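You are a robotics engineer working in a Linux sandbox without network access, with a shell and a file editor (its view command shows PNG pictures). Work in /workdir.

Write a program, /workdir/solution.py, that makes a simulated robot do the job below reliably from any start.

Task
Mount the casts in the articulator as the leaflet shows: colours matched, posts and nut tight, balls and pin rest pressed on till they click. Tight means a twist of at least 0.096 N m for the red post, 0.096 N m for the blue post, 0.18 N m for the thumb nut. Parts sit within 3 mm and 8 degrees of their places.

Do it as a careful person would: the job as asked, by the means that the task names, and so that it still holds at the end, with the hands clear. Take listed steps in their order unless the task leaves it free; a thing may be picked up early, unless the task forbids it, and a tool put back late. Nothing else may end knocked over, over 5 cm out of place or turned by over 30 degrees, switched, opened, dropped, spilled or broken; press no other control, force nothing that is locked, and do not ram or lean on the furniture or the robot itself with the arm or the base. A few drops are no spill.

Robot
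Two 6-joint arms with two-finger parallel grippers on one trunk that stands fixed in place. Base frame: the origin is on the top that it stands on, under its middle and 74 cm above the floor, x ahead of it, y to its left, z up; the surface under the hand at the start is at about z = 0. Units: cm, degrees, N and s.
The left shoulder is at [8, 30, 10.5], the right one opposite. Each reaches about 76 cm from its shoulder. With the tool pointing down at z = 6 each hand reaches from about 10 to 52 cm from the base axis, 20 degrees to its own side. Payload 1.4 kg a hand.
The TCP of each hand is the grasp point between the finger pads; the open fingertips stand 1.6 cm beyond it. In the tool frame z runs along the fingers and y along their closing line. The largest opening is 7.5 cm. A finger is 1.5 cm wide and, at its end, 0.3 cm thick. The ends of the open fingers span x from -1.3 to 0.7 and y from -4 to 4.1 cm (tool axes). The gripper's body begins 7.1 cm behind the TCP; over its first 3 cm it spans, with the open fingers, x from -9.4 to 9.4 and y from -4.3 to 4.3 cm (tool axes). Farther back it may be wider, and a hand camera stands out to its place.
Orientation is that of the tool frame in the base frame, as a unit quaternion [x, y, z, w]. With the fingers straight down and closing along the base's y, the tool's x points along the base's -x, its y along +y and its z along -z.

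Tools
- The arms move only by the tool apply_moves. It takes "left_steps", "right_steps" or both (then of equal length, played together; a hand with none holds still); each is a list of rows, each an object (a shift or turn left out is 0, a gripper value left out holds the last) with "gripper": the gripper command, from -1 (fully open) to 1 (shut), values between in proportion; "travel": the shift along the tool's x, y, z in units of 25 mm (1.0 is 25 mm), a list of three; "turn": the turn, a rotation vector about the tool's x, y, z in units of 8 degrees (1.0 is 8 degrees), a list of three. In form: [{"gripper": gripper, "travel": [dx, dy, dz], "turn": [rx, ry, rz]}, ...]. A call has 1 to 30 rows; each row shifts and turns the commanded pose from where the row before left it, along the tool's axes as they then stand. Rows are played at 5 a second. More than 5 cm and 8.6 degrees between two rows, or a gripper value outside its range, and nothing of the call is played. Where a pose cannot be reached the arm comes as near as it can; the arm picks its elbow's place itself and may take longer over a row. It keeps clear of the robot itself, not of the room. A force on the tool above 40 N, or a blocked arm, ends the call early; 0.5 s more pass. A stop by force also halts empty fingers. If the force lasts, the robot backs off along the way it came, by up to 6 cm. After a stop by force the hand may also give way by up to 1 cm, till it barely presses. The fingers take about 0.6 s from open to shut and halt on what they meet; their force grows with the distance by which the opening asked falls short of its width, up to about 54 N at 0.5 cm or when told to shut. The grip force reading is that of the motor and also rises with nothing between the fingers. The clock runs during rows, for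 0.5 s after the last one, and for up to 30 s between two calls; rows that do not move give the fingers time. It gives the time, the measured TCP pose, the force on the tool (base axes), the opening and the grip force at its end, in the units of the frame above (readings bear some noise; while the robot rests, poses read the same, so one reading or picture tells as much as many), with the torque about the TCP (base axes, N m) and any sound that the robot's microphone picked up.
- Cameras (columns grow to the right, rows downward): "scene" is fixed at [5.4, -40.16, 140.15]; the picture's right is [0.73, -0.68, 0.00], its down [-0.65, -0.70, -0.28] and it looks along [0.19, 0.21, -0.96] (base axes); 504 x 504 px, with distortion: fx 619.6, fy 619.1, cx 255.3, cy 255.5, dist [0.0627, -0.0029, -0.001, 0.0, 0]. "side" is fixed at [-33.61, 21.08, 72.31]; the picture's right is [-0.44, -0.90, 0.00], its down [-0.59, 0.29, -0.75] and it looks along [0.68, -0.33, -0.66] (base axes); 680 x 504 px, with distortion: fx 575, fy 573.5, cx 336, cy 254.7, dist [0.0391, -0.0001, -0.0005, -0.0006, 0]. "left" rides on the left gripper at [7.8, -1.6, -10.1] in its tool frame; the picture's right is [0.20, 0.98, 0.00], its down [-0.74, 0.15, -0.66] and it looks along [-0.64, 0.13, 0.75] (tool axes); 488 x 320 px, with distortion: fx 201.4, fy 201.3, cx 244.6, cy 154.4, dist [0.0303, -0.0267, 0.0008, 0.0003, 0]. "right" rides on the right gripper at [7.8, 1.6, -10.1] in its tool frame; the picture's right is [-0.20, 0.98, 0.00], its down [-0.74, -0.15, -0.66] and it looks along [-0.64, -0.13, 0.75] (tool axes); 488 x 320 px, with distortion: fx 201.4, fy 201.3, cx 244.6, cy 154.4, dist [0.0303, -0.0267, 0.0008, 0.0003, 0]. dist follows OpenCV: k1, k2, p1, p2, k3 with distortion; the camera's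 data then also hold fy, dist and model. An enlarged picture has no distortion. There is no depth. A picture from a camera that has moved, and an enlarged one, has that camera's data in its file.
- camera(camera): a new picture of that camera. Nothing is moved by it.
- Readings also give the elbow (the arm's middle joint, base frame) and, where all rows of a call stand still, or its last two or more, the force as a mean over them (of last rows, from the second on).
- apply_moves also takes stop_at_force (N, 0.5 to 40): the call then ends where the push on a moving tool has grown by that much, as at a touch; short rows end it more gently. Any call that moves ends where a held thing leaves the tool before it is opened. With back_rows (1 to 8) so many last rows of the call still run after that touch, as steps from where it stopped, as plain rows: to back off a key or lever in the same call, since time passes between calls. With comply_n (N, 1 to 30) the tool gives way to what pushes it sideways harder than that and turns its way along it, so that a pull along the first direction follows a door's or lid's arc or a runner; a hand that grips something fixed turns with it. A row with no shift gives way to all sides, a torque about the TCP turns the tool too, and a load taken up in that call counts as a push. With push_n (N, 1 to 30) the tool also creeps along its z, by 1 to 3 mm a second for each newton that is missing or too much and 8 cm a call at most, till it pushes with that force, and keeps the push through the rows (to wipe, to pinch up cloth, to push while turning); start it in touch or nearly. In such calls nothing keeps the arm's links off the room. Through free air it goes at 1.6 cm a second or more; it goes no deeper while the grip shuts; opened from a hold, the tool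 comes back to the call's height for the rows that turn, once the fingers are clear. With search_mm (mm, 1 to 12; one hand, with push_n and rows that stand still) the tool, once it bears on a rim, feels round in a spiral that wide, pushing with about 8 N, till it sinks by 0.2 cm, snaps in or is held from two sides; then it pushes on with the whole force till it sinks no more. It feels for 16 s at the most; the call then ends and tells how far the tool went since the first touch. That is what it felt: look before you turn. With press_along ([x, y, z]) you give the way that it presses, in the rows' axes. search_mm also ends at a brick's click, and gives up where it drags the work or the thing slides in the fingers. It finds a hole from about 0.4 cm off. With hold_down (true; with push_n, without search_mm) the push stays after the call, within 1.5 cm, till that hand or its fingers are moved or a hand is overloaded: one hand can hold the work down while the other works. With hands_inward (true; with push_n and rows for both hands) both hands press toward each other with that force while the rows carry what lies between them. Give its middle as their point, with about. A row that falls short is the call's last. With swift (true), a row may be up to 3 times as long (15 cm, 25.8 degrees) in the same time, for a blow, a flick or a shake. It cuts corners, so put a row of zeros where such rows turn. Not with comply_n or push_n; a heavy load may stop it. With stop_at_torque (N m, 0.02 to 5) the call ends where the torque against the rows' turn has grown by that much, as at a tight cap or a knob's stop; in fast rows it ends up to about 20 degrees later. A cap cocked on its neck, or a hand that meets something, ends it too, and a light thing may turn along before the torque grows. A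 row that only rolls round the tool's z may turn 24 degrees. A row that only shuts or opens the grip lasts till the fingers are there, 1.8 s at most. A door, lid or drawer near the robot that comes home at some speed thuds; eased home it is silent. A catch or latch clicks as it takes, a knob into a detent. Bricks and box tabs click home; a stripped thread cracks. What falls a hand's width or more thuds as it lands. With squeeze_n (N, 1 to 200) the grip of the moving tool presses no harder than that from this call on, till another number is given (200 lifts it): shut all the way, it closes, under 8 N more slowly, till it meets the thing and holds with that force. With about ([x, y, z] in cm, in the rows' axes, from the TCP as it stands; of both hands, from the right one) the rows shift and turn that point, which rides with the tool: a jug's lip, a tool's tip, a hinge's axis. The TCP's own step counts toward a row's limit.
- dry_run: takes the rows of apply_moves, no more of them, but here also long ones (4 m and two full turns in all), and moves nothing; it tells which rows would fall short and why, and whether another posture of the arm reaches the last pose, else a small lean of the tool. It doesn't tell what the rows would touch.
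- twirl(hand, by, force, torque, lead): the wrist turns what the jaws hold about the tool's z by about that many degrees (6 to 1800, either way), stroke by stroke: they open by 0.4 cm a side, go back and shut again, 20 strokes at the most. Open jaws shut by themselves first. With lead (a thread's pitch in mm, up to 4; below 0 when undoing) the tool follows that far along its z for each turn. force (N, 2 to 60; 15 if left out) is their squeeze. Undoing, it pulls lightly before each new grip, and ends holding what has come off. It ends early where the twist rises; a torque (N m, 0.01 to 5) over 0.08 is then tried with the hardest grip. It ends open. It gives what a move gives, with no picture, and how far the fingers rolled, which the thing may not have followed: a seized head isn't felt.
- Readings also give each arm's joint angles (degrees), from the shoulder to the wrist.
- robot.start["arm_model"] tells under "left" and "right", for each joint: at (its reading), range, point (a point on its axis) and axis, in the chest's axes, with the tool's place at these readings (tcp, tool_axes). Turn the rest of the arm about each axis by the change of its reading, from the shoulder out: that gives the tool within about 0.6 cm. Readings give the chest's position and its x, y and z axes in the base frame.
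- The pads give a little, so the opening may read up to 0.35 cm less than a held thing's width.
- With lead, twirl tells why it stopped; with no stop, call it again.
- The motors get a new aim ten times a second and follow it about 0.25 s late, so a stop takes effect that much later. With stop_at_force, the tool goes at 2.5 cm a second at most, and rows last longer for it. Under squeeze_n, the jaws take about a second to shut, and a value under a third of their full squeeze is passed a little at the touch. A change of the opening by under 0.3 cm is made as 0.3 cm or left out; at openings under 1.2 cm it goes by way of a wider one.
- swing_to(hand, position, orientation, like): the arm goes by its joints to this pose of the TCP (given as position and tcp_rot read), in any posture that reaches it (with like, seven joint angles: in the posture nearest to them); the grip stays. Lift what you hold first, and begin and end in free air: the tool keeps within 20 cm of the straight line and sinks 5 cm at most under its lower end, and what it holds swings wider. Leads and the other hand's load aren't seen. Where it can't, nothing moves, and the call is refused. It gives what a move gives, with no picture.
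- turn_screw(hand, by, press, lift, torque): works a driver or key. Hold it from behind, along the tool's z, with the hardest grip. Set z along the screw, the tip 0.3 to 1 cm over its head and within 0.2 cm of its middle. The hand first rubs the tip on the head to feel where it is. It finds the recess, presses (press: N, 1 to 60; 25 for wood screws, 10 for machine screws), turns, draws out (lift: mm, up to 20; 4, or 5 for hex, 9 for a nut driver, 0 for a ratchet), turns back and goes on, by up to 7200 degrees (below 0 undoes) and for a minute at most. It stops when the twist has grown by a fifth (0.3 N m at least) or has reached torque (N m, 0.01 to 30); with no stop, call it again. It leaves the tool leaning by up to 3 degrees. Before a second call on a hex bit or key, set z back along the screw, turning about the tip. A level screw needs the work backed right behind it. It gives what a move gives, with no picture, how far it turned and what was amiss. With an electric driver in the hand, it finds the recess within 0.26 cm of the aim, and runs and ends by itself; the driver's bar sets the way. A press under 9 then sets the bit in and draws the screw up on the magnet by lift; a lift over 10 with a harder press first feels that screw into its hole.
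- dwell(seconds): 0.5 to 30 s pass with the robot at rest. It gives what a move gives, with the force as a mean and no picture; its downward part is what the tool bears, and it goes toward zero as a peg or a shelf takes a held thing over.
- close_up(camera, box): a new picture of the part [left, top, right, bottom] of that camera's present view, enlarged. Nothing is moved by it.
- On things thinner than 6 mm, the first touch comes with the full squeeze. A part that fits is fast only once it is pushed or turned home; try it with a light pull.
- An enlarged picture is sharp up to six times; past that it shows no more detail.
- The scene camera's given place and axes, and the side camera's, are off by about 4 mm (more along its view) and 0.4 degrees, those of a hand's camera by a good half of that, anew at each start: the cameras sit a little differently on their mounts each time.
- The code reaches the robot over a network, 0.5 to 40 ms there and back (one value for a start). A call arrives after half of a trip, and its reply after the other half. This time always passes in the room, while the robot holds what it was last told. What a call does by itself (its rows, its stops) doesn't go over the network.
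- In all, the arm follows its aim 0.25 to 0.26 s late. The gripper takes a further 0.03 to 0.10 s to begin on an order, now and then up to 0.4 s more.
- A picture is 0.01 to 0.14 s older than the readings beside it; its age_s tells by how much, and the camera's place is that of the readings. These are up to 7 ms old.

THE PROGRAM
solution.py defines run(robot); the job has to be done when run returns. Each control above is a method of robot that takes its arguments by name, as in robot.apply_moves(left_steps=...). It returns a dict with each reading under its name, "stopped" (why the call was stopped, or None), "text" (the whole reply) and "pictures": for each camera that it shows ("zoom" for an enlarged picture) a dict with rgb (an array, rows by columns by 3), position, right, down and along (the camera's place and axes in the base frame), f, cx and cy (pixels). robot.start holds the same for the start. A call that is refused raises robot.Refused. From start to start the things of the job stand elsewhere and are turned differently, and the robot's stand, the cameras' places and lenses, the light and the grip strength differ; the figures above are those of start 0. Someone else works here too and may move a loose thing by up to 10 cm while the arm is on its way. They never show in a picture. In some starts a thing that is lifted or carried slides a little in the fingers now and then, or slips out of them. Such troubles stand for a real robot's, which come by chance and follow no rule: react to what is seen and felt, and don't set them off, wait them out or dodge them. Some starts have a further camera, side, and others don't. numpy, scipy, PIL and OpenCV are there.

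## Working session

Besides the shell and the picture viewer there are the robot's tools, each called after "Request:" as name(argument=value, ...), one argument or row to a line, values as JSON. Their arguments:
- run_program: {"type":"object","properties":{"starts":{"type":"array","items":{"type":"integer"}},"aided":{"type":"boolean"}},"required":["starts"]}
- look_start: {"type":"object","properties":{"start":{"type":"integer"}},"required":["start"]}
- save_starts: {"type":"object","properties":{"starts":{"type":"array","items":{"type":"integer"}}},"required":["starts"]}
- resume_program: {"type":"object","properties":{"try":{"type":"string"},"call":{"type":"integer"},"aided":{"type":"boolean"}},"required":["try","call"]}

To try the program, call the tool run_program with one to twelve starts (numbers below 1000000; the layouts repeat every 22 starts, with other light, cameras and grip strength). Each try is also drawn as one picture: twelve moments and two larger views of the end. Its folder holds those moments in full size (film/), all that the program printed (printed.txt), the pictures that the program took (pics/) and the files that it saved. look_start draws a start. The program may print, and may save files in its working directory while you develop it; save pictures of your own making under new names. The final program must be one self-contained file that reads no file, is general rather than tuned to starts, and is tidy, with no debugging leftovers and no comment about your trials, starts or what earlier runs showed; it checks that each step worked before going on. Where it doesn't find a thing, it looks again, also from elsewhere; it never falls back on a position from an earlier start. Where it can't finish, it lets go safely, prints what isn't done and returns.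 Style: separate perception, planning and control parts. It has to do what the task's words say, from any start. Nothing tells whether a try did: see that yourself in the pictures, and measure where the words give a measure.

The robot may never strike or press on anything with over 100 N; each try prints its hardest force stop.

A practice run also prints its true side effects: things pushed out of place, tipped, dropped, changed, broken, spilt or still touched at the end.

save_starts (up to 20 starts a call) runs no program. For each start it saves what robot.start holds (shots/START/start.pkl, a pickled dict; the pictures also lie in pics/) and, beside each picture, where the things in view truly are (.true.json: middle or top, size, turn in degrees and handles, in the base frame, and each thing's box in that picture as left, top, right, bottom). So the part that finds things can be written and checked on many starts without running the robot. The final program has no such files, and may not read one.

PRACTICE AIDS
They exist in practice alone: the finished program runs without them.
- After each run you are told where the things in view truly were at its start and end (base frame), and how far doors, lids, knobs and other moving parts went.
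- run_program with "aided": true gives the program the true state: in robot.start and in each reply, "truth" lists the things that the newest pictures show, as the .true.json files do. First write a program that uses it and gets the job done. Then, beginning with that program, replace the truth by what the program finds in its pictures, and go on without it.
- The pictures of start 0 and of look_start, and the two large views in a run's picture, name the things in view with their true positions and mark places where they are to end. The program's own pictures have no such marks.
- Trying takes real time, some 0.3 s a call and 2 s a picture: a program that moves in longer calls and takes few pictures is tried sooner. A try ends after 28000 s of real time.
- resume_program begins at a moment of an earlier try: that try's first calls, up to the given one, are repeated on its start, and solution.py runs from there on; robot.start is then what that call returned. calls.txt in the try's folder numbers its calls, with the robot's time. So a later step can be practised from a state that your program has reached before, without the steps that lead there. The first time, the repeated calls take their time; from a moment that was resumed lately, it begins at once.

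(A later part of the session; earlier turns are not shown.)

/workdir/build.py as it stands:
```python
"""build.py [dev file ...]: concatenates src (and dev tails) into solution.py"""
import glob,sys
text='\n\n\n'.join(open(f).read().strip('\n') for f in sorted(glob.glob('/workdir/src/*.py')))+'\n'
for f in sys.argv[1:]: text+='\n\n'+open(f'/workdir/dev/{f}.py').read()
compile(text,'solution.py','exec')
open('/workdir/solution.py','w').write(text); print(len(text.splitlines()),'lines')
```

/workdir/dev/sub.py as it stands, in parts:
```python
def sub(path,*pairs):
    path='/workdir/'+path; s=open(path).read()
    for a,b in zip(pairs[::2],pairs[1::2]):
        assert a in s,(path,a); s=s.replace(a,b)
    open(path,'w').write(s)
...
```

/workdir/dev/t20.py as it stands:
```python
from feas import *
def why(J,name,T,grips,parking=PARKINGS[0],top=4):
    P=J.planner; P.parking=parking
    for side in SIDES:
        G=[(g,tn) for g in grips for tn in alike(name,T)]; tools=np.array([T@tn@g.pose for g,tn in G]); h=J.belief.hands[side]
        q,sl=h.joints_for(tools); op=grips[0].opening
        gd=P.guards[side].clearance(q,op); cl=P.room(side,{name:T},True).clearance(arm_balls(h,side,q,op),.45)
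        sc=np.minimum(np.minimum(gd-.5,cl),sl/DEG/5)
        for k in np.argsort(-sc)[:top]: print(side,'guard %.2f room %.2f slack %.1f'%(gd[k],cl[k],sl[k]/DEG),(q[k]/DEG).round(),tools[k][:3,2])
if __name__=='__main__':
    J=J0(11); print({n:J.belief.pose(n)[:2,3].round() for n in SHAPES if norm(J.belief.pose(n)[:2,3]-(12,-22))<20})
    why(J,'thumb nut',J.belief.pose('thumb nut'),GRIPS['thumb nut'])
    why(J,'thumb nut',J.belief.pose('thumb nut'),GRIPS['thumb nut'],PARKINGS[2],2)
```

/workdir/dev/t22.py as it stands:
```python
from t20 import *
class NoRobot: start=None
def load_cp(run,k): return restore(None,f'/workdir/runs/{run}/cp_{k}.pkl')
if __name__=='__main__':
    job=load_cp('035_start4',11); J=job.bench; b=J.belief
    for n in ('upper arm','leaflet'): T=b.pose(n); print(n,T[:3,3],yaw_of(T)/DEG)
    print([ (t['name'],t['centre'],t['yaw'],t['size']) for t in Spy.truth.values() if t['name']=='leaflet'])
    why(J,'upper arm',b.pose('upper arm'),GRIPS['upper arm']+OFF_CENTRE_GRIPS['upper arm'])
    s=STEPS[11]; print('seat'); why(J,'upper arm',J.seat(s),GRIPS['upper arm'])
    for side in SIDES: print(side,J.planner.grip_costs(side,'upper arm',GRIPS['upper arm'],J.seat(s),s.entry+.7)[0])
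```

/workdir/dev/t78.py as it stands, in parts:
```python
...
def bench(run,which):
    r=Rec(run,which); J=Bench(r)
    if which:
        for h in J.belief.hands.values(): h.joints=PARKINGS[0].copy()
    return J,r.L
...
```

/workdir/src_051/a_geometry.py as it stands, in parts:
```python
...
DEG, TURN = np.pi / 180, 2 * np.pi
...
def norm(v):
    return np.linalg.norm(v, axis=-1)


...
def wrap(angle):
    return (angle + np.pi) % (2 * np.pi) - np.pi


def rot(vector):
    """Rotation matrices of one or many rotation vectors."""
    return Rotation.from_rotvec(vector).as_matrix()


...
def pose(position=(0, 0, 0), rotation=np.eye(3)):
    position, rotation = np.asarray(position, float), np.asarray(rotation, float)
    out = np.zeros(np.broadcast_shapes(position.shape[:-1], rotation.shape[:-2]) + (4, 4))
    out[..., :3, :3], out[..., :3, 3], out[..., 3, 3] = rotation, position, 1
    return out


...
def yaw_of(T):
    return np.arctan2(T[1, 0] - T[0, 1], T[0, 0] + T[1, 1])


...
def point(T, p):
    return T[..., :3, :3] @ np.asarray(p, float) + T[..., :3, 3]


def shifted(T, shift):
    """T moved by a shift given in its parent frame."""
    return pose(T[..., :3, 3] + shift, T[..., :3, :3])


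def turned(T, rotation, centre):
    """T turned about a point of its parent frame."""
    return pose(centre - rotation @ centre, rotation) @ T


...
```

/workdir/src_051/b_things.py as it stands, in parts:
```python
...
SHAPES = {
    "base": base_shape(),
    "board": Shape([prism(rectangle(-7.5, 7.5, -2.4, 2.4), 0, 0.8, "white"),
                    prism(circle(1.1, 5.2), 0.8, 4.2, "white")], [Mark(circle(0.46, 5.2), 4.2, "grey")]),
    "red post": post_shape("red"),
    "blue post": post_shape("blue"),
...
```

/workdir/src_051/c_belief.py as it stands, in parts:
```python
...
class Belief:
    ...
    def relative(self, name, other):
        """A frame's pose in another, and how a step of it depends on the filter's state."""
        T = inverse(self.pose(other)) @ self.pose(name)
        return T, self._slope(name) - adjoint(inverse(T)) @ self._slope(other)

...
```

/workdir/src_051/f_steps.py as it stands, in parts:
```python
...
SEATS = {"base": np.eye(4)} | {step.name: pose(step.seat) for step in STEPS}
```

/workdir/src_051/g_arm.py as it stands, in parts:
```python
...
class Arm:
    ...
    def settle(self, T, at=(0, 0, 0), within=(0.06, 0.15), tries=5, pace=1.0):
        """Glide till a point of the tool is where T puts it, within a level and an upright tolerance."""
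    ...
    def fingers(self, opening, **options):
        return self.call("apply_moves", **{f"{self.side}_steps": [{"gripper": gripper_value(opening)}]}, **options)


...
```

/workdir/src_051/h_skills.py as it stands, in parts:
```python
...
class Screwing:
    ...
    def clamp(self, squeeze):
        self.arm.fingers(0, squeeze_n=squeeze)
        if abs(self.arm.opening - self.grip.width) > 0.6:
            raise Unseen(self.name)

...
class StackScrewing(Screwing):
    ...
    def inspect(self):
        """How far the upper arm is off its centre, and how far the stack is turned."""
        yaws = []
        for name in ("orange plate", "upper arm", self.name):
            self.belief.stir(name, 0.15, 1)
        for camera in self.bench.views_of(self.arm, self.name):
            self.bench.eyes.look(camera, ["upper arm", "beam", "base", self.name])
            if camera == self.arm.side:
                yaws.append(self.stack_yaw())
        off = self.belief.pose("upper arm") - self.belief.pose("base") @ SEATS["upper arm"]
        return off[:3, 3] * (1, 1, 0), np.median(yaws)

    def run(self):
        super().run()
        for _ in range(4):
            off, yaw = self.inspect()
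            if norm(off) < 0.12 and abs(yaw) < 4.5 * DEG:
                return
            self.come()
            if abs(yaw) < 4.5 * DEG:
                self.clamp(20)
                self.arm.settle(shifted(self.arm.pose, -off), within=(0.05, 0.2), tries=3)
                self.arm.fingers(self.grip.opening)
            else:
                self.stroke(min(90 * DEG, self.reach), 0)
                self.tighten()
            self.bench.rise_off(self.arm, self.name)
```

```bash
cd /workdir && awk '{k=substr($4,1,1); s=s k; if(NR%100==0){print NR-99": "s; s=""}} END{print s}' runs/051_start245/calls.txt; grep -h "   bear " runs/050_*/log.txt | awk '{print $4}' | sort -n | uniq -c
```

```text
1: ccccccccccccccccccsasaccaccaccaccaaccaccaccacacccacacaacaacacaaaccaaacacacaacascacaacacaaaacaaaaacaa
101: aacaaaaaacaaaaacaaaaacaaaaacaaaaaacaaaaacaacascascccacaaaacaacaacacaaaccacacaacacacacacaaaacaaaacaaa
201: aacaaaacaaaacaaaacaaaaaacaaaacaaaacacacaccccccacaaaaacaacsascacaaaccaaacaaacacacaaccacaccccaccaaacad
301: acacccaaaaacacacccccaccadaacsacacccaccacaacacccaaaaacacacccaccacaacacacaccacacaacacacacaaaaacacasccc
401: accacaacacacaaccacacacaacaacaacacaaaaacacaccccaacacaacacccaaaaacacaccccacacaacaacccacaaaccacaaccasca
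501: ccccacacaaacascccacaccacaacacccaaccaaaaaacacacccdaacccacacccacaacaacacccacaaaccacacacaaccasacacccaca
601: caacsacccaaaaacasacacccacacaacacacaaaccacacaaccacacccacaacaacadaaccccsacacccacaaaaacaaaaaacsaacacaaa
701: ccacaaacacacaaccacaccccacacaacacacaaaccacacaaccascacccacacaacascccaaaaaacascascccacacaacascacaaaccaa
801: acacacacaaccsacacacaacaacaacacaaccacacacacacacacaaccacacccacaaaaacaaacascacaaaccacaaaaccacaaaccacaca
901: acacacacacaaaacaaaacaaaaacaaaaacaaaaacaaaaacaaaaaacaaaaacaaaaaacaaaaacaaaaacaaaaaacaaaaacaaaaaccaaaa
ccaaaaacaaaaacaaaaacacccaccaccaccas
     36 0
     19 3
     36 4
      9 6
     36 8
      3 9
     36 12
     31 16
     10 20
      3 24
      3 28
      3 32
      3 36
```

```bash
cd /workdir && cat > dev/t95.py <<'EOF'
from t22 import *
import glob,os
for r in sorted(glob.glob('/workdir/runs/0[45]*/cp_14.pkl'))[-34:]:
    run=r.split('/')[-2]
    try: job=load_cp(run,14)
    except Exception as e: print(run,e); continue
    t=Spy.truth; b=job.bench.belief
    ref=np.array([[-5.5,5.8],[5.5,5.8],[0,-6.8],[-5.5,5.8],[5.5,5.8]]); got=np.array([t[n]['centre'][:2] for n in('red post','blue post','pin rest','red ball','blue ball')])
    a,g=ref-ref.mean(0),got-got.mean(0); ang=np.arctan2((a[:,0]*g[:,1]-a[:,1]*g[:,0]).sum(),(a*g).sum()); R=rot(ang*Z)[:2,:2]
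    loc=lambda n:(np.array(t[n]['centre'][:2])-got.mean(0))@R+ref.mean(0)-SEATS[n][:2,3]-SHAPES[n].centre[:2]
    A=b.relative('upper arm','base')[0]; P=b.relative('incisal pin','base')[0]
    print(run,'pin',loc('incisal pin'),'tilt',t['incisal pin']['tilt'],'arm',loc('upper arm'),'%.1f'%(wrap(t['upper arm']['yaw']*DEG-ang)/DEG),'nut',loc('thumb nut'),'wax',loc('wax bite'),'| bel arm',A[:2,3],'%.1f'%(yaw_of(A)/DEG),'hole',point(A,(0,-6.8,0))[:2]+(0,6.8))
EOF
cd dev && python3 t95.py
```

```text
047_start185 pin [-0.11  0.02] tilt 1 arm [-0.06 -0.03] -1.3 nut [0.04 0.06] wax [-0.04  0.11] | bel arm [ 0.04 -0.03] -0.4 hole [-0.01 -0.03]
047_start186 pin [-0.07 -0.08] tilt 3 arm [-0.12 -0.01] -0.6 nut [-0.05  0.  ] wax [-0.06  0.01] | bel arm [0.02 0.  ] -0.1 hole [0.01 0.  ]
047_start188 pin [-0.18 -0.1 ] tilt 2 arm [-0.09  0.05] -0.8 nut [-0.12 -0.05] wax [-0.07  0.1 ] | bel arm [0.04 0.01] -0.2 hole [0.01 0.01]
047_start189 pin [-0.12  0.12] tilt 2 arm [-0.11  0.04] -1.3 nut [-0.03  0.04] wax [-0.05  0.08] | bel arm [0.01 0.08] -0.7 hole [-0.07  0.08]
047_start196 pin [-0.11  0.01] tilt 3 arm [-0.1   0.03] -1.1 nut [-0.12 -0.01] wax [-0.08  0.08] | bel arm [-0.06  0.01] -0.4 hole [-0.11  0.01]
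048_start184 pin [-0.23 -0.06] tilt 1 arm [-0.08  0.03] -1.2 nut [-0.03  0.03] wax [-0.08  0.12] | bel arm [-0.09  0.01] -0.7 hole [-0.18  0.01]
048_start187 pin [-0.15 -0.04] tilt 2 arm [-0.06 -0.01] -0.5 nut [0.04 0.03] wax [-0.06  0.06] | bel arm [-0.02  0.02] -0.4 hole [-0.07  0.02]
048_start189 pin [-0.09 -0.03] tilt 2 arm [-0.05 -0.01] -0.9 nut [ 0.02 -0.01] wax [-0.02  0.14] | bel arm [0.01 0.07] -0.5 hole [-0.05  0.07]
048_start204 pin [-0.1   0.02] tilt 1 arm [0.   0.01] -0.8 nut [-0.1  -0.05] wax [-0.13  0.02] | bel arm [0.03 0.06] -0.4 hole [-0.02  0.06]
048_start212 pin [-0.01 -0.05] tilt 2 arm [-0.06  0.02] 0.0 nut [-0.02 -0.02] wax [-0.    0.12] | bel arm [0.07 0.02] -0.0 hole [0.06 0.02]
048_start213 pin [-0.11 -0.07] tilt 1 arm [-0.07 -0.  ] -1.1 nut [ 0.06 -0.01] wax [0.02 0.13] | bel arm [-0.    0.08] -0.7 hole [-0.08  0.08]
048_start214 pin [-0.14  0.01] tilt 2 arm [-0.01  0.03] -0.9 nut [-0.03  0.04] wax [-0.04  0.09] | bel arm [0.05 0.01] -0.2 hole [0.03 0.01]
048_start215 pin [-0.23 -0.07] tilt 0 arm [-0.08  0.04] -1.0 nut [0.01 0.03] wax [0.01 0.18] | bel arm [-0.07  0.04] -0.5 hole [-0.14  0.04]
048_start219 pin [-0.    0.02] tilt 0 arm [0.01 0.01] -0.2 nut [-0.    0.15] wax [0.01 0.11] | bel arm [0.01 0.  ] -0.6 hole [-0.06  0.  ]
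049_start220 pin [-0.16 -0.02] tilt 2 arm [-0.13 -0.05] -1.3 nut [-0.06  0.04] wax [-0.06  0.11] | bel arm [0.03 0.04] -0.4 hole [-0.01  0.04]
049_start221 pin [-0.1  0.1] tilt 2 arm [-0.06  0.03] -0.7 nut [-0.03 -0.07] wax [0.02 0.07] | bel arm [-0.01  0.04] -0.7 hole [-0.09  0.04]
049_start223 pin [ 0.01 -0.04] tilt 3 arm [ 0.02 -0.06] -1.4 nut [ 0.02 -0.05] wax [-0.1   0.08] | bel arm [-0.01  0.01] -0.4 hole [-0.06  0.01]
049_start224 pin [-0.17 -0.04] tilt 1 arm [-0.02 -0.01] -1.0 nut [ 0.05 -0.  ] wax [0.02 0.14] | bel arm [0.03 0.06] -0.2 hole [0.01 0.06]
049_start225 pin [-0.1   0.01] tilt 2 arm [-0.03  0.01] -1.5 nut [ 0.04 -0.  ] wax [0.02 0.05] | bel arm [0.04 0.02] -0.2 hole [0.02 0.02]
049_start229 pin [-0.11  0.  ] tilt 0 arm [-0.05  0.  ] -0.6 nut [-0.04  0.04] wax [-0.04  0.13] | bel arm [0.02 0.08] -0.5 hole [-0.04  0.08]
049_start230 pin [-0.04 -0.03] tilt 0 arm [-0.01 -0.04] -0.8 nut [-0.02 -0.09] wax [-0.01  0.06] | bel arm [-0.06 -0.01] -0.5 hole [-0.13 -0.01]
049_start232 pin [-0.09  0.01] tilt 0 arm [-0.08 -0.05] -0.8 nut [-0.02 -0.04] wax [-0.07  0.1 ] | bel arm [-0.07  0.1 ] -0.3 hole [-0.1  0.1]
049_start238 pin [-0.01 -0.06] tilt 2 arm [-0.09 -0.02] -0.2 nut [-0.13  0.08] wax [-0.08  0.17] | bel arm [ 0.04 -0.01] -0.3 hole [ 0.01 -0.01]
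050_start205 pin [-0.1  -0.09] tilt 0 arm [-0.11 -0.02] -0.3 nut [-0.08 -0.07] wax [-0.05  0.08] | bel arm [-0.12 -0.03] -1.0 hole [-0.24 -0.02]
050_start217 pin [-0.11  0.01] tilt 1 arm [-0.1   0.01] -1.4 nut [-0.11 -0.08] wax [-0.05  0.07] | bel arm [-0.06  0.04] -0.8 hole [-0.16  0.05]
050_start226 pin [-0.21  0.06] tilt 2 arm [-0.08  0.01] -1.1 nut [ 0.03 -0.1 ] wax [-0.02  0.11] | bel arm [-0.02  0.06] -0.6 hole [-0.08  0.06]
050_start227 pin [-0.05 -0.06] tilt 3 arm [-0.08  0.01] -1.1 nut [-0.04 -0.04] wax [-0.09  0.03] | bel arm [-0.01  0.06] -0.6 hole [-0.08  0.06]
050_start228 pin [-0.19 -0.02] tilt 0 arm [-0.   -0.06] -1.0 nut [ 0.05 -0.06] wax [0.04 0.13] | bel arm [-0.07  0.06] -0.6 hole [-0.15  0.06]
050_start231 pin [-0.28 -0.09] tilt 1 arm [-0.06  0.06] -0.9 nut [-0.06  0.07] wax [0.04 0.15] | bel arm [-0.1   0.04] -1.1 hole [-0.23  0.04]
050_start233 pin [-0.07  0.07] tilt 0 arm [-0.01 -0.  ] -1.0 nut [ 0.07 -0.  ] wax [0.03 0.14] | bel arm [-0.04  0.08] -0.8 hole [-0.14  0.08]
050_start234 pin [-0.11  0.09] tilt 2 arm [0.04 0.04] -1.3 nut [-0.01  0.05] wax [0.02 0.2 ] | bel arm [0.01 0.06] -0.6 hole [-0.07  0.06]
050_start235 pin [-0.11 -0.01] tilt 1 arm [-0.02  0.  ] -0.8 nut [-0.03 -0.04] wax [-0.08  0.1 ] | bel arm [0.01 0.07] -0.3 hole [-0.02  0.07]
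050_start236 pin [-0.21  0.02] tilt 2 arm [-0.17  0.06] -1.0 nut [-0.09  0.05] wax [-0.01  0.09] | bel arm [-0.08  0.08] -0.2 hole [-0.1   0.08]
050_start237 pin [-0.06  0.04] tilt 2 arm [-0.07 -0.02] -0.7 nut [ 0.01 -0.03] wax [-0.01  0.03] | bel arm [-0.06  0.04] -0.5 hole [-0.13  0.04]
```

```bash
cd /workdir && for r in runs/04[789]_* runs/050_*; do n=$(grep -c "off centre" $r/log.txt); if [ $n -gt 1 ]; then echo $r; grep "off centre" $r/log.txt | cut -c1-70 | awk '{printf "   %s\n",$0}'; fi; done | head -60
```

```text
runs/048_start212
   [885 1172s]    off centre [0.13 0.08 0.  ]
   [905 1207s]    off centre [0.07 0.02 0.  ]
runs/049_start232
   [891 1219s]    off centre [-0.07  0.12 -0.  ]
   [913 1248s]    off centre [-0.07  0.1  -0.  ]
runs/050_start205
   [1040 1370s]    off centre [-0.16  0.01 -0.  ] yaw -1.6
   [1067 1408s]    off centre [-0.15  0.02 -0.  ] yaw -1.1
   [1096 1448s]    off centre [-0.15 -0.01 -0.  ] yaw -1.0
   [1123 1485s]    off centre [-0.12 -0.03 -0.  ] yaw -1.3
```

```bash
cd /workdir && python3 - <<'EOF'
import sys; sys.path.insert(0,'/workdir/dev')
from sub import sub
sub('src/h_skills.py',
'''        """How far the upper arm is off its centre, and how far the stack is turned."""
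''','''        """How far the upper arm is off at its far end, which holds the pin, and how far the stack is turned."""
''',
'''        off = self.belief.pose("upper arm") - self.belief.pose("base") @ SEATS["upper arm"]
        return off[:3, 3] * (1, 1, 0), np.median(yaws)
''','''        hole = SEATS["incisal pin"][:3, 3] * (1, 1, 0)
        off = point(self.belief.pose("upper arm"), hole) - point(self.belief.pose("base") @ SEATS["upper arm"], hole)
        return off * (1, 1, 0), np.median(yaws)

    def shift(self, way):
        """Shift the stack in its play by the nut. The soft arm gives, so the hand goes farther than that."""
        self.clamp(20)
        self.arm.settle(shifted(self.arm.pose, 1.7 * way), within=(0.05, 0.2), tries=3)
        self.arm.fingers(self.grip.opening)
''',
'''            if norm(off) < 0.12 and abs(yaw) < 4.5 * DEG:
''','''            if norm(off) < 0.13 and abs(yaw) < 4.5 * DEG:
''',
'''                self.clamp(20)
                self.arm.settle(shifted(self.arm.pose, -off), within=(0.05, 0.2), tries=3)
                self.arm.fingers(self.grip.opening)
''','''                self.shift(-off)
''')
EOF
python3 dev/lint.py | tail -1; python3 build.py spy tr trf; df -h /workdir | tail -1
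```

```text
long lines 0 of 3330
3533 lines
/dev/vda        252G   67G   15G  82% /
```

Request:
run_program(
  starts=[245,252,253,254,255,256,257,258,259,260,280,282],
  aided=true,
)

```text
start 245: the program ran to its end; ended at 1174 s after 959 calls; force stops 0; side effects: none; picture: runs/052_start245/film.png
truly, at the start (base frame, cm): articulator base middle [38.9, 11.2, 1.4], turned -14.0 degrees; cross beam middle [55.3, 30.4, 0.5], turned -143.0 degrees; green mounting plate middle [17.9, 24.9, 0.8], turned -98.0 degrees; lower cast middle [14.7, 6.2, 1.9], turned -94.0 degrees; wax bite middle [20.6, -28.4, 0.5], turned 93.0 degrees; upper cast middle [32.7, 31.6, 2.2], turned -152.0 degrees; orange mounting plate middle [15.9, -11.3, 1.5], turned -68.0 degrees; upper arm middle [61.2, 19.3, 0.8], turned -37.0 degrees; incisal pin middle [45.0, 32.1, 7.0], turned -118.0 degrees; red post middle [49.9, 41.1, 5.2], turned -118.0 degrees; red hinge ball middle [22.4, -15.7, 0.9], turned 162.0 degrees; blue post middle [47.5, 36.5, 5.2], turned -118.0 degrees; blue hinge ball middle [67.1, 37.0, 0.9], turned -137.0 degrees; pin rest middle [68.9, 44.3, 0.6], turned 141.0 degrees; thumb nut middle [21.4, -4.5, 0.8], turned -120.0 degrees; putty base tub middle [25.5, -41.0, 3.8], turned -125.0 degrees
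truly, at the end (base frame, cm): articulator base middle [38.9, 11.2, 1.4], turned -13.0 degrees; cross beam middle [40.4, 17.5, 8.8], turned 167.0 degrees; green mounting plate middle [39.1, 11.9, 2.3], turned -15.0 degrees; lower cast middle [39.1, 11.9, 4.4], turned -16.0 degrees; wax bite middle [39.1, 12.3, 6.3], turned -16.0 degrees; upper cast middle [39.0, 11.9, 8.6], turned -16.0 degrees; orange mounting plate middle [39.0, 11.9, 11.7], turned -16.0 degrees; upper arm middle [38.9, 11.5, 11.6], turned -14.0 degrees; incisal pin middle [37.4, 5.2, 8.5], turned -177.0 degrees; red post middle [35.1, 18.8, 5.9], turned -149.0 degrees; red hinge ball middle [35.1, 18.8, 10.6], turned -149.0 degrees; blue post middle [45.8, 16.2, 5.9], turned -149.0 degrees; blue hinge ball middle [45.8, 16.2, 10.6], turned -135.0 degrees; pin rest middle [37.5, 5.2, 2.1], turned 156.0 degrees; thumb nut middle [39.0, 11.9, 12.8], turned -174.0 degrees; putty base tub middle [25.5, -41.0, 3.8], turned -125.0 degrees

start 252: the program ran to its end; ended at 1304 s after 1019 calls; force stops 0; side effects: none; picture: runs/052_start252/film.png
truly, at the start (base frame, cm): articulator base middle [36.3, 11.1, 1.4], turned 145.0 degrees; cross beam middle [48.1, 24.7, 0.5], turned -131.0 degrees; green mounting plate middle [19.5, 24.1, 0.8], turned 29.0 degrees; lower cast middle [17.2, -5.3, 1.9], turned -121.0 degrees; wax bite middle [7.9, -15.4, 0.5], turned -105.0 degrees; upper cast middle [25.4, 0.1, 2.2], turned 33.0 degrees; orange mounting plate middle [11.1, 9.3, 1.5], turned 149.0 degrees; upper arm middle [62.1, 20.0, 0.8], turned -103.0 degrees; incisal pin middle [40.6, 29.1, 7.0], turned -136.0 degrees; red post middle [48.1, 36.2, 5.2], turned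 -136.0 degrees; red hinge ball middle [41.5, -2.0, 0.9], turned 37.0 degrees; blue post middle [44.3, 32.6, 5.2], turned -136.0 degrees; blue hinge ball middle [56.9, 34.5, 0.9], turned 167.0 degrees; pin rest middle [20.3, 32.4, 0.6], turned -135.0 degrees; thumb nut middle [18.1, 14.2, 0.8], turned 29.0 degrees; parts board middle [44.3, 32.6, 2.1], turned -136.0 degrees
truly, at the end (base frame, cm): articulator base middle [36.3, 11.1, 1.4], turned 145.0 degrees; cross beam middle [32.6, 5.8, 8.8], turned 145.0 degrees; green mounting plate middle [35.9, 10.5, 2.3], turned 144.0 degrees; lower cast middle [35.9, 10.5, 4.4], turned 145.0 degrees; wax bite middle [35.7, 10.1, 6.3], turned 144.0 degrees; upper cast middle [36.0, 10.5, 8.6], turned 146.0 degrees; orange mounting plate middle [36.0, 10.6, 11.7], turned 146.0 degrees; upper arm middle [36.2, 10.9, 11.6], turned 144.0 degrees; incisal pin middle [39.9, 16.1, 8.5], turned -162.0 degrees; red post middle [37.1, 2.6, 5.9], turned -47.0 degrees; red hinge ball middle [37.1, 2.6, 10.6], turned 104.0 degrees; blue post middle [28.1, 9.0, 5.9], turned 60.0 degrees; blue hinge ball middle [28.1, 9.0, 10.6], turned -165.0 degrees; pin rest middle [39.8, 16.1, 2.1], turned 102.0 degrees; thumb nut middle [36.0, 10.6, 12.8], turned -75.0 degrees; putty base tub middle [21.9, -44.5, 3.8], turned -125.0 degrees

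start 253: the program ran to its end; ended at 1104 s after 867 calls; force stops 0; side effects: none; picture: runs/052_start253/film.png
truly, at the start (base frame, cm): articulator base middle [35.7, 14.1, 1.4], turned 76.0 degrees; cross beam middle [48.6, 31.0, 0.5], turned -123.0 degrees; green mounting plate middle [19.3, 21.0, 0.8], turned 49.0 degrees; lower cast middle [15.7, -13.5, 1.9], turned -128.0 degrees; wax bite middle [26.6, -8.5, 0.5], turned 39.0 degrees; upper cast middle [13.4, -1.9, 2.2], turned 45.0 degrees; orange mounting plate middle [14.7, 9.6, 1.5], turned 119.0 degrees; upper arm middle [55.9, 22.7, 0.8], turned -45.0 degrees; incisal pin middle [36.9, 37.5, 7.0], turned -144.0 degrees; red post middle [45.2, 43.5, 5.2], turned -144.0 degrees; red hinge ball middle [32.2, -25.0, 0.9], turned 155.0 degrees; blue post middle [41.0, 40.4, 5.2], turned -144.0 degrees; blue hinge ball middle [57.0, 47.3, 0.9], turned -122.0 degrees; pin rest middle [34.3, 54.0, 0.6], turned -141.0 degrees; thumb nut middle [11.8, -21.8, 0.8], turned -19.0 degrees; parts board middle [41.0, 40.4, 2.1], turned -144.0 degrees
truly, at the end (base frame, cm): articulator base middle [35.7, 14.1, 1.4], turned 76.0 degrees; cross beam middle [29.5, 15.7, 8.8], turned -104.0 degrees; green mounting plate middle [35.1, 14.2, 2.3], turned 74.0 degrees; lower cast middle [35.1, 14.2, 4.4], turned 73.0 degrees; wax bite middle [34.6, 14.3, 6.3], turned 73.0 degrees; upper cast middle [35.0, 14.2, 8.6], turned 74.0 degrees; orange mounting plate middle [35.0, 14.2, 11.7], turned 74.0 degrees; upper arm middle [35.4, 14.2, 11.6], turned 75.0 degrees; incisal pin middle [41.7, 12.5, 8.5], turned 172.0 degrees; red post middle [28.1, 10.4, 5.9], turned 156.0 degrees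; red hinge ball middle [28.1, 10.4, 10.6], turned -60.0 degrees; blue post middle [30.8, 21.0, 5.9], turned 81.0 degrees; blue hinge ball middle [30.8, 21.0, 10.6], turned 90.0 degrees; pin rest middle [41.7, 12.6, 2.1], turned 130.0 degrees; thumb nut middle [35.0, 14.2, 12.8], turned -15.0 degrees; putty base tub middle [21.9, -37.5, 3.8], turned -125.0 degrees

start 254: the program ran to its end; ended at 549 s after 369 calls; force stops 0; side effects: none; picture: runs/052_start254/film.png
truly, at the start (base frame, cm): articulator base middle [30.5, 7.8, 1.4], turned -96.0 degrees; cross beam middle [34.9, 27.8, 0.5], turned -86.0 degrees; green mounting plate middle [24.7, -8.4, 0.8], turned 9.0 degrees; lower cast middle [40.5, -35.8, 1.9], turned -60.0 degrees; wax bite middle [37.6, -16.2, 0.5], turned -155.0 degrees; upper cast middle [43.7, -6.2, 2.2], turned 97.0 degrees; orange mounting plate middle [10.9, -4.0, 1.5], turned -86.0 degrees; upper arm middle [46.4, 30.5, 0.8], turned 179.0 degrees; incisal pin middle [22.3, 27.2, 7.0], turned -95.0 degrees; red post middle [23.2, 37.4, 5.2], turned -95.0 degrees; red hinge ball middle [35.3, -7.3, 0.9], turned -155.0 degrees; blue post middle [22.8, 32.2, 5.2], turned -95.0 degrees; blue hinge ball middle [9.0, 10.9, 0.9], turned 26.0 degrees; pin rest middle [41.1, 47.6, 0.6], turned 31.0 degrees; thumb nut middle [29.1, -21.2, 0.8], turned -109.0 degrees; parts board middle [22.8, 32.2, 2.1], turned -95.0 degrees
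truly, at the end (base frame, cm): articulator base middle [30.5, 7.8, 1.4], turned -96.0 degrees; cross beam middle [36.9, 7.0, 8.8], turned -96.0 degrees; green mounting plate middle [24.7, -8.4, 0.8], turned 9.0 degrees; lower cast middle [40.5, -35.8, 1.9], turned -60.0 degrees; wax bite middle [37.6, -16.2, 0.5], turned -155.0 degrees; upper cast middle [43.7, -6.2, 2.2], turned 97.0 degrees; orange mounting plate middle [10.9, -4.0, 1.5], turned -86.0 degrees; upper arm middle [46.4, 30.5, 0.8], turned 179.0 degrees; incisal pin middle [22.3, 27.2, 7.0], turned -95.0 degrees; red post middle [37.5, 12.5, 5.9], turned 119.0 degrees; red hinge ball middle [35.3, -7.3, 0.9], turned -155.0 degrees; blue post middle [36.3, 1.6, 5.9], turned 100.0 degrees; blue hinge ball middle [4.5, 17.7, 0.9], turned -64.0 degrees; pin rest middle [41.1, 47.6, 0.6], turned 31.0 degrees; thumb nut middle [29.1, -21.2, 0.8], turned -109.0 degrees; parts board middle [22.8, 32.2, 2.1], turned -95.0 degrees
Stopped: no hand can bring the blue ball to its place. Not done: blue ball, red ball, green plate, pin rest, lower cast, wax bite, upper cast, orange plate, upper arm, incisal pin, thumb nut.

start 255: the program ran to its end; ended at 1165 s after 937 calls; force stops 0; side effects: none; picture: runs/052_start255/film.png
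truly, at the start (base frame, cm): articulator base middle [37.9, 17.5, 1.4], turned -93.0 degrees; cross beam middle [29.1, 41.2, 0.5], turned -70.0 degrees; green mounting plate middle [20.7, 25.1, 0.8], turned 165.0 degrees; lower cast middle [8.2, 11.2, 1.9], turned 87.0 degrees; wax bite middle [36.2, -24.5, 0.5], turned -169.0 degrees; upper cast middle [20.3, 14.5, 2.2], turned 128.0 degrees; orange mounting plate middle [29.7, -5.7, 1.5], turned -91.0 degrees; upper arm middle [46.2, 42.9, 0.8], turned -55.0 degrees; incisal pin middle [21.1, 32.8, 7.0], turned -86.0 degrees; red post middle [20.5, 43.0, 5.2], turned -86.0 degrees; red hinge ball middle [45.2, -13.4, 0.9], turned 17.0 degrees; blue post middle [20.9, 37.8, 5.2], turned -86.0 degrees; blue hinge ball middle [37.8, 58.4, 0.9], turned -95.0 degrees; pin rest middle [24.3, 57.6, 0.6], turned -166.0 degrees; thumb nut middle [14.5, -2.0, 0.8], turned -46.0 degrees; parts board middle [20.9, 37.8, 2.1], turned -86.0 degrees
truly, at the end (base frame, cm): articulator base middle [37.9, 17.6, 1.4], turned -94.0 degrees; cross beam middle [44.3, 17.1, 8.8], turned -94.0 degrees; green mounting plate middle [38.5, 17.5, 2.3], turned -95.0 degrees; lower cast middle [38.5, 17.5, 4.4], turned -97.0 degrees; wax bite middle [39.0, 17.5, 6.3], turned -97.0 degrees; upper cast middle [38.5, 17.4, 8.6], turned -94.0 degrees; orange mounting plate middle [38.5, 17.5, 11.7], turned -94.0 degrees; upper arm middle [38.1, 17.6, 11.6], turned -95.0 degrees; incisal pin middle [31.7, 18.1, 8.5], turned -86.0 degrees; red post middle [44.7, 22.6, 5.9], turned 108.0 degrees; red hinge ball middle [44.7, 22.6, 10.6], turned 106.0 degrees; blue post middle [43.9, 11.7, 5.9], turned 108.0 degrees; blue hinge ball middle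 [43.9, 11.7, 10.6], turned -134.0 degrees; pin rest middle [31.7, 18.0, 2.1], turned 119.0 degrees; thumb nut middle [38.5, 17.5, 12.8], turned -15.0 degrees; parts board middle [20.9, 37.9, 2.1], turned -87.0 degrees

start 256: the program ran to its end; ended at 1143 s after 879 calls; force stops 0; side effects: none; picture: runs/052_start256/film.png
truly, at the start (base frame, cm): articulator base middle [29.4, 17.4, 1.4], turned -141.0 degrees; cross beam middle [50.1, 25.9, 0.5], turned -129.0 degrees; green mounting plate middle [11.9, 11.5, 0.8], turned 90.0 degrees; lower cast middle [10.1, -9.0, 1.9], turned 133.0 degrees; wax bite middle [23.2, -21.0, 0.5], turned -22.0 degrees; upper cast middle [34.5, -6.6, 2.2], turned -131.0 degrees; orange mounting plate middle [24.6, 1.3, 1.5], turned -49.0 degrees; upper arm middle [55.9, 15.6, 0.8], turned -45.0 degrees; incisal pin middle [41.4, 27.4, 7.0], turned -120.0 degrees; red post middle [46.6, 36.3, 5.2], turned -120.0 degrees; red hinge ball middle [15.9, -5.7, 0.9], turned 105.0 degrees; blue post middle [44.0, 31.8, 5.2], turned -120.0 degrees; blue hinge ball middle [43.3, 41.6, 0.9], turned -110.0 degrees; pin rest middle [63.0, 29.4, 0.6], turned -107.0 degrees; thumb nut middle [37.2, 0.8, 0.8], turned -120.0 degrees; parts board middle [44.0, 31.8, 2.1], turned -120.0 degrees
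truly, at the end (base frame, cm): articulator base middle [29.4, 17.4, 1.4], turned -141.0 degrees; cross beam middle [33.5, 12.4, 8.8], turned 39.0 degrees; green mounting plate middle [29.8, 16.9, 2.3], turned -141.0 degrees; lower cast middle [29.9, 17.0, 4.4], turned -141.0 degrees; wax bite middle [30.1, 16.6, 6.3], turned -140.0 degrees; upper cast middle [29.8, 17.0, 8.6], turned -138.0 degrees; orange mounting plate middle [29.8, 17.0, 11.7], turned -138.0 degrees; upper arm middle [29.6, 17.3, 11.6], turned -142.0 degrees; incisal pin middle [25.7, 22.2, 8.5], turned -133.0 degrees; red post middle [37.7, 15.9, 5.9], turned -150.0 degrees; red hinge ball middle [37.8, 15.9, 10.6], turned -105.0 degrees; blue post middle [29.2, 8.9, 5.9], turned -45.0 degrees; blue hinge ball middle [29.2, 8.9, 10.6], turned -165.0 degrees; pin rest middle [25.5, 22.2, 2.1], turned -61.0 degrees; thumb nut middle [29.8, 17.0, 12.8], turned -158.0 degrees; putty base tub middle [21.9, -44.5, 3.8], turned -125.0 degrees

start 257: the program ran to its end; ended at 1202 s after 987 calls; force stops 0; side effects: none; picture: runs/052_start257/film.png
truly, at the start (base frame, cm): articulator base middle [36.2, 14.3, 1.4], turned 122.0 degrees; cross beam middle [55.4, 29.2, 0.5], turned -151.0 degrees; green mounting plate middle [17.7, 21.9, 0.8], turned -94.0 degrees; lower cast middle [26.3, 33.0, 1.9], turned -31.0 degrees; wax bite middle [15.9, 8.1, 0.5], turned -48.0 degrees; upper cast middle [26.8, 1.5, 2.2], turned -123.0 degrees; orange mounting plate middle [4.8, 8.4, 1.5], turned -139.0 degrees; upper arm middle [73.5, 34.6, 0.8], turned 53.0 degrees; incisal pin middle [44.1, 37.1, 7.0], turned -109.0 degrees; red post middle [47.5, 46.7, 5.2], turned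 -109.0 degrees; red hinge ball middle [24.3, -7.5, 0.9], turned 178.0 degrees; blue post middle [45.8, 41.8, 5.2], turned -109.0 degrees; blue hinge ball middle [62.7, 41.5, 0.9], turned -35.0 degrees; pin rest middle [63.6, 18.1, 0.6], turned 104.0 degrees; thumb nut middle [23.7, -22.5, 0.8], turned -60.0 degrees; putty base tub middle [21.9, -37.5, 3.8], turned -125.0 degrees
truly, at the end (base frame, cm): articulator base middle [36.1, 14.3, 1.4], turned 122.0 degrees; cross beam middle [30.7, 10.9, 8.8], turned 122.0 degrees; green mounting plate middle [35.6, 13.9, 2.3], turned 120.0 degrees; lower cast middle [35.6, 13.9, 4.4], turned 119.0 degrees; wax bite middle [35.2, 13.7, 6.3], turned 120.0 degrees; upper cast middle [35.6, 13.9, 8.6], turned 120.0 degrees; orange mounting plate middle [35.6, 13.9, 11.7], turned 120.0 degrees; upper arm middle [35.9, 14.1, 11.6], turned 121.0 degrees; incisal pin middle [41.5, 17.5, 8.5], turned -152.0 degrees; red post middle [33.5, 6.2, 5.9], turned 176.0 degrees; red hinge ball middle [33.5, 6.2, 10.6], turned 150.0 degrees; blue post middle [27.8, 15.6, 5.9], turned -154.0 degrees; blue hinge ball middle [27.8, 15.6, 10.6], turned 102.0 degrees; pin rest middle [41.4, 17.5, 2.1], turned 59.0 degrees; thumb nut middle [35.6, 13.9, 12.8], turned -27.0 degrees; putty base tub middle [21.9, -37.5, 3.8], turned -125.0 degrees

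start 258: the program ran to its end; ended at 1173 s after 890 calls; force stops 0; side effects: none; picture: runs/052_start258/film.png
truly, at the start (base frame, cm): articulator base middle [19.6, -3.1, 1.4], turned 102.0 degrees; cross beam middle [31.6, 15.5, 0.5], turned -85.0 degrees; green mounting plate middle [21.0, -18.6, 0.8], turned 132.0 degrees; lower cast middle [20.6, -29.6, 1.9], turned -117.0 degrees; wax bite middle [29.7, -41.5, 0.5], turned 132.0 degrees; upper cast middle [40.8, -10.6, 2.2], turned -45.0 degrees; orange mounting plate middle [41.9, -21.2, 1.5], turned 17.0 degrees; upper arm middle [44.2, 20.0, 0.8], turned -110.0 degrees; incisal pin middle [23.9, 11.1, 7.0], turned -99.0 degrees; red post middle [25.6, 21.3, 5.2], turned -99.0 degrees; red hinge ball middle [33.8, -31.8, 0.9], turned 81.0 degrees; blue post middle [24.8, 16.1, 5.2], turned -99.0 degrees; blue hinge ball middle [39.2, 6.5, 0.9], turned -116.0 degrees; pin rest middle [36.3, 42.5, 0.6], turned -133.0 degrees; thumb nut middle [40.2, -44.1, 0.8], turned -70.0 degrees; parts board middle [24.8, 16.1, 2.1], turned -99.0 degrees
truly, at the end (base frame, cm): articulator base middle [19.6, -3.1, 1.4], turned 102.0 degrees; cross beam middle [13.2, -4.4, 8.8], turned -78.0 degrees; green mounting plate middle [18.9, -3.2, 2.3], turned 101.0 degrees; lower cast middle [19.0, -3.3, 4.4], turned 100.0 degrees; wax bite middle [18.6, -3.4, 6.3], turned 99.0 degrees; upper cast middle [19.1, -3.3, 8.6], turned 98.0 degrees; orange mounting plate middle [19.0, -3.3, 11.7], turned 98.0 degrees; upper arm middle [19.4, -3.3, 11.6], turned 101.0 degrees; incisal pin middle [25.6, -1.9, 8.5], turned -114.0 degrees; red post middle [14.4, -9.8, 5.9], turned -70.0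 degrees; red hinge ball middle [14.4, -9.8, 10.6], turned -75.0 degrees; blue post middle [12.1, 1.0, 5.9], turned 155.0 degrees; blue hinge ball middle [12.2, 1.0, 10.6], turned 135.0 degrees; pin rest middle [25.6, -1.8, 2.1], turned -148.0 degrees; thumb nut middle [19.0, -3.3, 12.8], turned -68.0 degrees; parts board middle [24.7, 16.1, 2.1], turned -100.0 degrees

start 259: the program ran to its end; ended at 1200 s after 966 calls; force stops 0; side effects: none; picture: runs/052_start259/film.png
truly, at the start (base frame, cm): articulator base middle [32.6, 17.6, 1.4], turned -78.0 degrees; cross beam middle [31.6, 41.1, 0.5], turned -87.0 degrees; green mounting plate middle [22.3, 1.1, 0.8], turned 71.0 degrees; lower cast middle [10.6, -0.8, 1.9], turned -104.0 degrees; wax bite middle [23.8, -26.9, 0.5], turned -133.0 degrees; upper cast middle [44.1, -28.5, 2.2], turned -70.0 degrees; orange mounting plate middle [37.8, 1.2, 1.5], turned -92.0 degrees; upper arm middle [43.9, 40.7, 0.8], turned -6.0 degrees; incisal pin middle [23.0, 32.1, 7.0], turned -104.0 degrees; red post middle [25.5, 42.0, 5.2], turned -104.0 degrees; red hinge ball middle [32.1, -6.9, 0.9], turned 163.0 degrees; blue post middle [24.3, 37.0, 5.2], turned -104.0 degrees; blue hinge ball middle [44.1, 55.3, 0.9], turned 127.0 degrees; pin rest middle [18.3, 25.5, 0.6], turned 111.0 degrees; thumb nut middle [16.7, 10.4, 0.8], turned -158.0 degrees; parts board middle [24.3, 37.0, 2.1], turned -104.0 degrees
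truly, at the end (base frame, cm): articulator base middle [32.7, 17.6, 1.4], turned -79.0 degrees; cross beam middle [39.0, 18.8, 8.8], turned 101.0 degrees; green mounting plate middle [33.3, 17.7, 2.3], turned -80.0 degrees; lower cast middle [33.3, 17.7, 4.4], turned -81.0 degrees; wax bite middle [33.7, 17.8, 6.3], turned -80.0 degrees; upper cast middle [33.2, 17.7, 8.6], turned -78.0 degrees; orange mounting plate middle [33.2, 17.7, 11.7], turned -79.0 degrees; upper arm middle [32.9, 17.6, 11.6], turned -80.0 degrees; incisal pin middle [26.6, 16.5, 8.5], turned -118.0 degrees; red post middle [37.9, 24.2, 5.9], turned -44.0 degrees; red hinge ball middle [37.9, 24.2, 10.6], turned 106.0 degrees; blue post middle [40.1, 13.5, 5.9], turned 106.0 degrees; blue hinge ball middle [40.1, 13.4, 10.6], turned -135.0 degrees; pin rest middle [26.6, 16.4, 2.1], turned -174.0 degrees; thumb nut middle [33.2, 17.7, 12.8], turned -170.0 degrees; parts board middle [24.2, 37.0, 2.1], turned -104.0 degrees

start 260: the program ran to its end; ended at 1267 s after 1062 calls; force stops 0; side effects: none; picture: runs/052_start260/film.png
truly, at the start (base frame, cm): articulator base middle [20.9, -22.9, 1.4], turned 142.0 degrees; cross beam middle [16.6, 7.4, 0.5], turned -51.0 degrees; green mounting plate middle [40.6, -16.6, 0.8], turned 3.0 degrees; lower cast middle [53.1, -16.1, 1.9], turned 135.0 degrees; wax bite middle [44.7, -32.2, 0.5], turned 169.0 degrees; upper cast middle [63.9, -33.8, 2.2], turned -77.0 degrees; orange mounting plate middle [35.0, -3.2, 1.5], turned -125.0 degrees; upper arm middle [23.8, 16.9, 0.8], turned 55.0 degrees; incisal pin middle [18.6, -5.0, 7.0], turned -49.0 degrees; red post middle [11.9, 2.7, 5.2], turned -49.0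 degrees; red hinge ball middle [28.2, -33.1, 0.9], turned 177.0 degrees; blue post middle [15.3, -1.2, 5.2], turned -49.0 degrees; blue hinge ball middle [14.3, -9.6, 0.9], turned 168.0 degrees; pin rest middle [15.7, 29.1, 0.6], turned -148.0 degrees; thumb nut middle [30.7, -14.9, 0.8], turned 146.0 degrees; wax box middle [26.2, 43.1, 2.0], turned -50.0 degrees
truly, at the end (base frame, cm): articulator base middle [22.9, -22.8, 1.4], turned 127.0 degrees; cross beam middle [17.7, -26.7, 8.8], turned 127.0 degrees; green mounting plate middle [22.4, -23.3, 2.3], turned 125.0 degrees; lower cast middle [22.4, -23.3, 4.4], turned 124.0 degrees; wax bite middle [22.1, -23.6, 6.3], turned 124.0 degrees; upper cast middle [22.5, -23.3, 8.6], turned 124.0 degrees; orange mounting plate middle [22.6, -23.4, 11.7], turned 124.0 degrees; upper arm middle [22.8, -23.1, 11.6], turned 126.0 degrees; incisal pin middle [28.0, -19.3, 8.5], turned -93.0 degrees; red post middle [21.1, -31.1, 5.9], turned -153.0 degrees; blue post middle [14.5, -22.3, 5.9], turned -79.0 degrees; blue hinge ball middle [14.5, -22.3, 10.6], turned 101.0 degrees; pin rest middle [27.9, -19.2, 2.1], turned 77.0 degrees; thumb nut middle [22.6, -23.4, 12.8], turned 112.0 degrees; wax box middle [26.2, 43.1, 2.0], turned -50.0 degrees; parts board middle [15.1, -1.2, 2.1], turned -50.0 degrees

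start 280: the program ran to its end; ended at 1147 s after 898 calls; force stops 0; side effects: none; picture: runs/052_start280/film.png
truly, at the start (base frame, cm): articulator base middle [19.6, -3.1, 1.4], turned 102.0 degrees; cross beam middle [31.6, 15.5, 0.5], turned -85.0 degrees; green mounting plate middle [21.0, -18.6, 0.8], turned 132.0 degrees; lower cast middle [20.6, -29.6, 1.9], turned -117.0 degrees; wax bite middle [29.7, -41.5, 0.5], turned 132.0 degrees; upper cast middle [40.8, -10.6, 2.2], turned -45.0 degrees; orange mounting plate middle [41.9, -21.2, 1.5], turned 17.0 degrees; upper arm middle [44.2, 20.0, 0.8], turned -110.0 degrees; incisal pin middle [23.9, 11.1, 7.0], turned -99.0 degrees; red post middle [25.6, 21.3, 5.2], turned -99.0 degrees; red hinge ball middle [33.8, -31.8, 0.9], turned 81.0 degrees; blue post middle [24.8, 16.1, 5.2], turned -99.0 degrees; blue hinge ball middle [39.2, 6.5, 0.9], turned -116.0 degrees; pin rest middle [36.3, 42.5, 0.6], turned -133.0 degrees; thumb nut middle [40.2, -44.1, 0.8], turned -70.0 degrees; parts board middle [24.8, 16.1, 2.1], turned -99.0 degrees
truly, at the end (base frame, cm): articulator base middle [19.6, -3.1, 1.4], turned 102.0 degrees; cross beam middle [13.2, -4.4, 8.8], turned -78.0 degrees; green mounting plate middle [18.9, -3.3, 2.3], turned 101.0 degrees; lower cast middle [18.9, -3.3, 4.4], turned 99.0 degrees; wax bite middle [18.5, -3.4, 6.3], turned 100.0 degrees; upper cast middle [19.0, -3.4, 8.6], turned 98.0 degrees; orange mounting plate middle [19.0, -3.4, 11.7], turned 99.0 degrees; upper arm middle [19.3, -3.3, 11.6], turned 101.0 degrees; incisal pin middle [25.6, -1.9, 8.5], turned -114.0 degrees; red post middle [14.4, -9.8, 5.9], turned -70.0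 degrees; red hinge ball middle [14.4, -9.8, 10.6], turned -60.0 degrees; blue post middle [12.1, 0.9, 5.9], turned 155.0 degrees; blue hinge ball middle [12.1, 0.9, 10.6], turned 104.0 degrees; pin rest middle [25.6, -1.9, 2.1], turned -148.0 degrees; thumb nut middle [19.0, -3.4, 12.8], turned -64.0 degrees; parts board middle [24.8, 16.1, 2.1], turned -99.0 degrees

start 282: the program ran to its end; ended at 2207 s after 1541 calls; force stops 0; side effects: none; picture: runs/052_start282/film.png
truly, at the start (base frame, cm): articulator base middle [20.9, -22.9, 1.4], turned 142.0 degrees; cross beam middle [16.6, 7.4, 0.5], turned -51.0 degrees; green mounting plate middle [40.6, -16.6, 0.8], turned 3.0 degrees; lower cast middle [53.1, -16.1, 1.9], turned 135.0 degrees; wax bite middle [44.7, -32.2, 0.5], turned 169.0 degrees; upper cast middle [63.9, -33.8, 2.2], turned -77.0 degrees; orange mounting plate middle [35.0, -3.2, 1.5], turned -125.0 degrees; upper arm middle [23.8, 16.9, 0.8], turned 55.0 degrees; incisal pin middle [18.6, -5.0, 7.0], turned -49.0 degrees; red post middle [11.9, 2.7, 5.2], turned -49.0 degrees; red hinge ball middle [28.2, -33.1, 0.9], turned 177.0 degrees; blue post middle [15.3, -1.2, 5.2], turned -49.0 degrees; blue hinge ball middle [14.3, -9.6, 0.9], turned 168.0 degrees; pin rest middle [15.7, 29.1, 0.6], turned -148.0 degrees; thumb nut middle [30.7, -14.9, 0.8], turned 146.0 degrees; wax box middle [26.2, 43.1, 2.0], turned -50.0 degrees
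truly, at the end (base frame, cm): articulator base middle [20.9, -22.9, 1.4], turned 142.0 degrees; cross beam middle [16.6, 7.4, 0.5], turned -51.0 degrees; green mounting plate middle [40.6, -16.6, 0.8], turned 3.0 degrees; lower cast middle [53.1, -16.1, 1.9], turned 135.0 degrees; wax bite middle [44.7, -32.2, 0.5], turned 169.0 degrees; upper cast middle [63.9, -33.8, 2.2], turned -77.0 degrees; orange mounting plate middle [35.0, -3.2, 1.5], turned -125.0 degrees; upper arm middle [23.8, 16.9, 0.8], turned 55.0 degrees; incisal pin middle [18.6, -5.0, 7.0], turned -49.0 degrees; red post middle [11.9, 2.7, 5.2], turned -49.0 degrees; red hinge ball middle [28.2, -33.1, 0.9], turned 177.0 degrees; blue post middle [15.3, -1.2, 5.2], turned -49.0 degrees; blue hinge ball middle [14.3, -9.6, 0.9], turned 168.0 degrees; pin rest middle [15.7, 29.1, 0.6], turned -148.0 degrees; thumb nut middle [30.7, -14.9, 0.8], turned 146.0 degrees; wax box middle [26.2, 43.1, 2.0], turned -50.0 degrees
Stopped: not found: base. Not done: blue post, red post, beam, blue ball, red ball, green plate, pin rest, lower cast, wax bite, upper cast, orange plate, upper arm, incisal pin, thumb nut.
```

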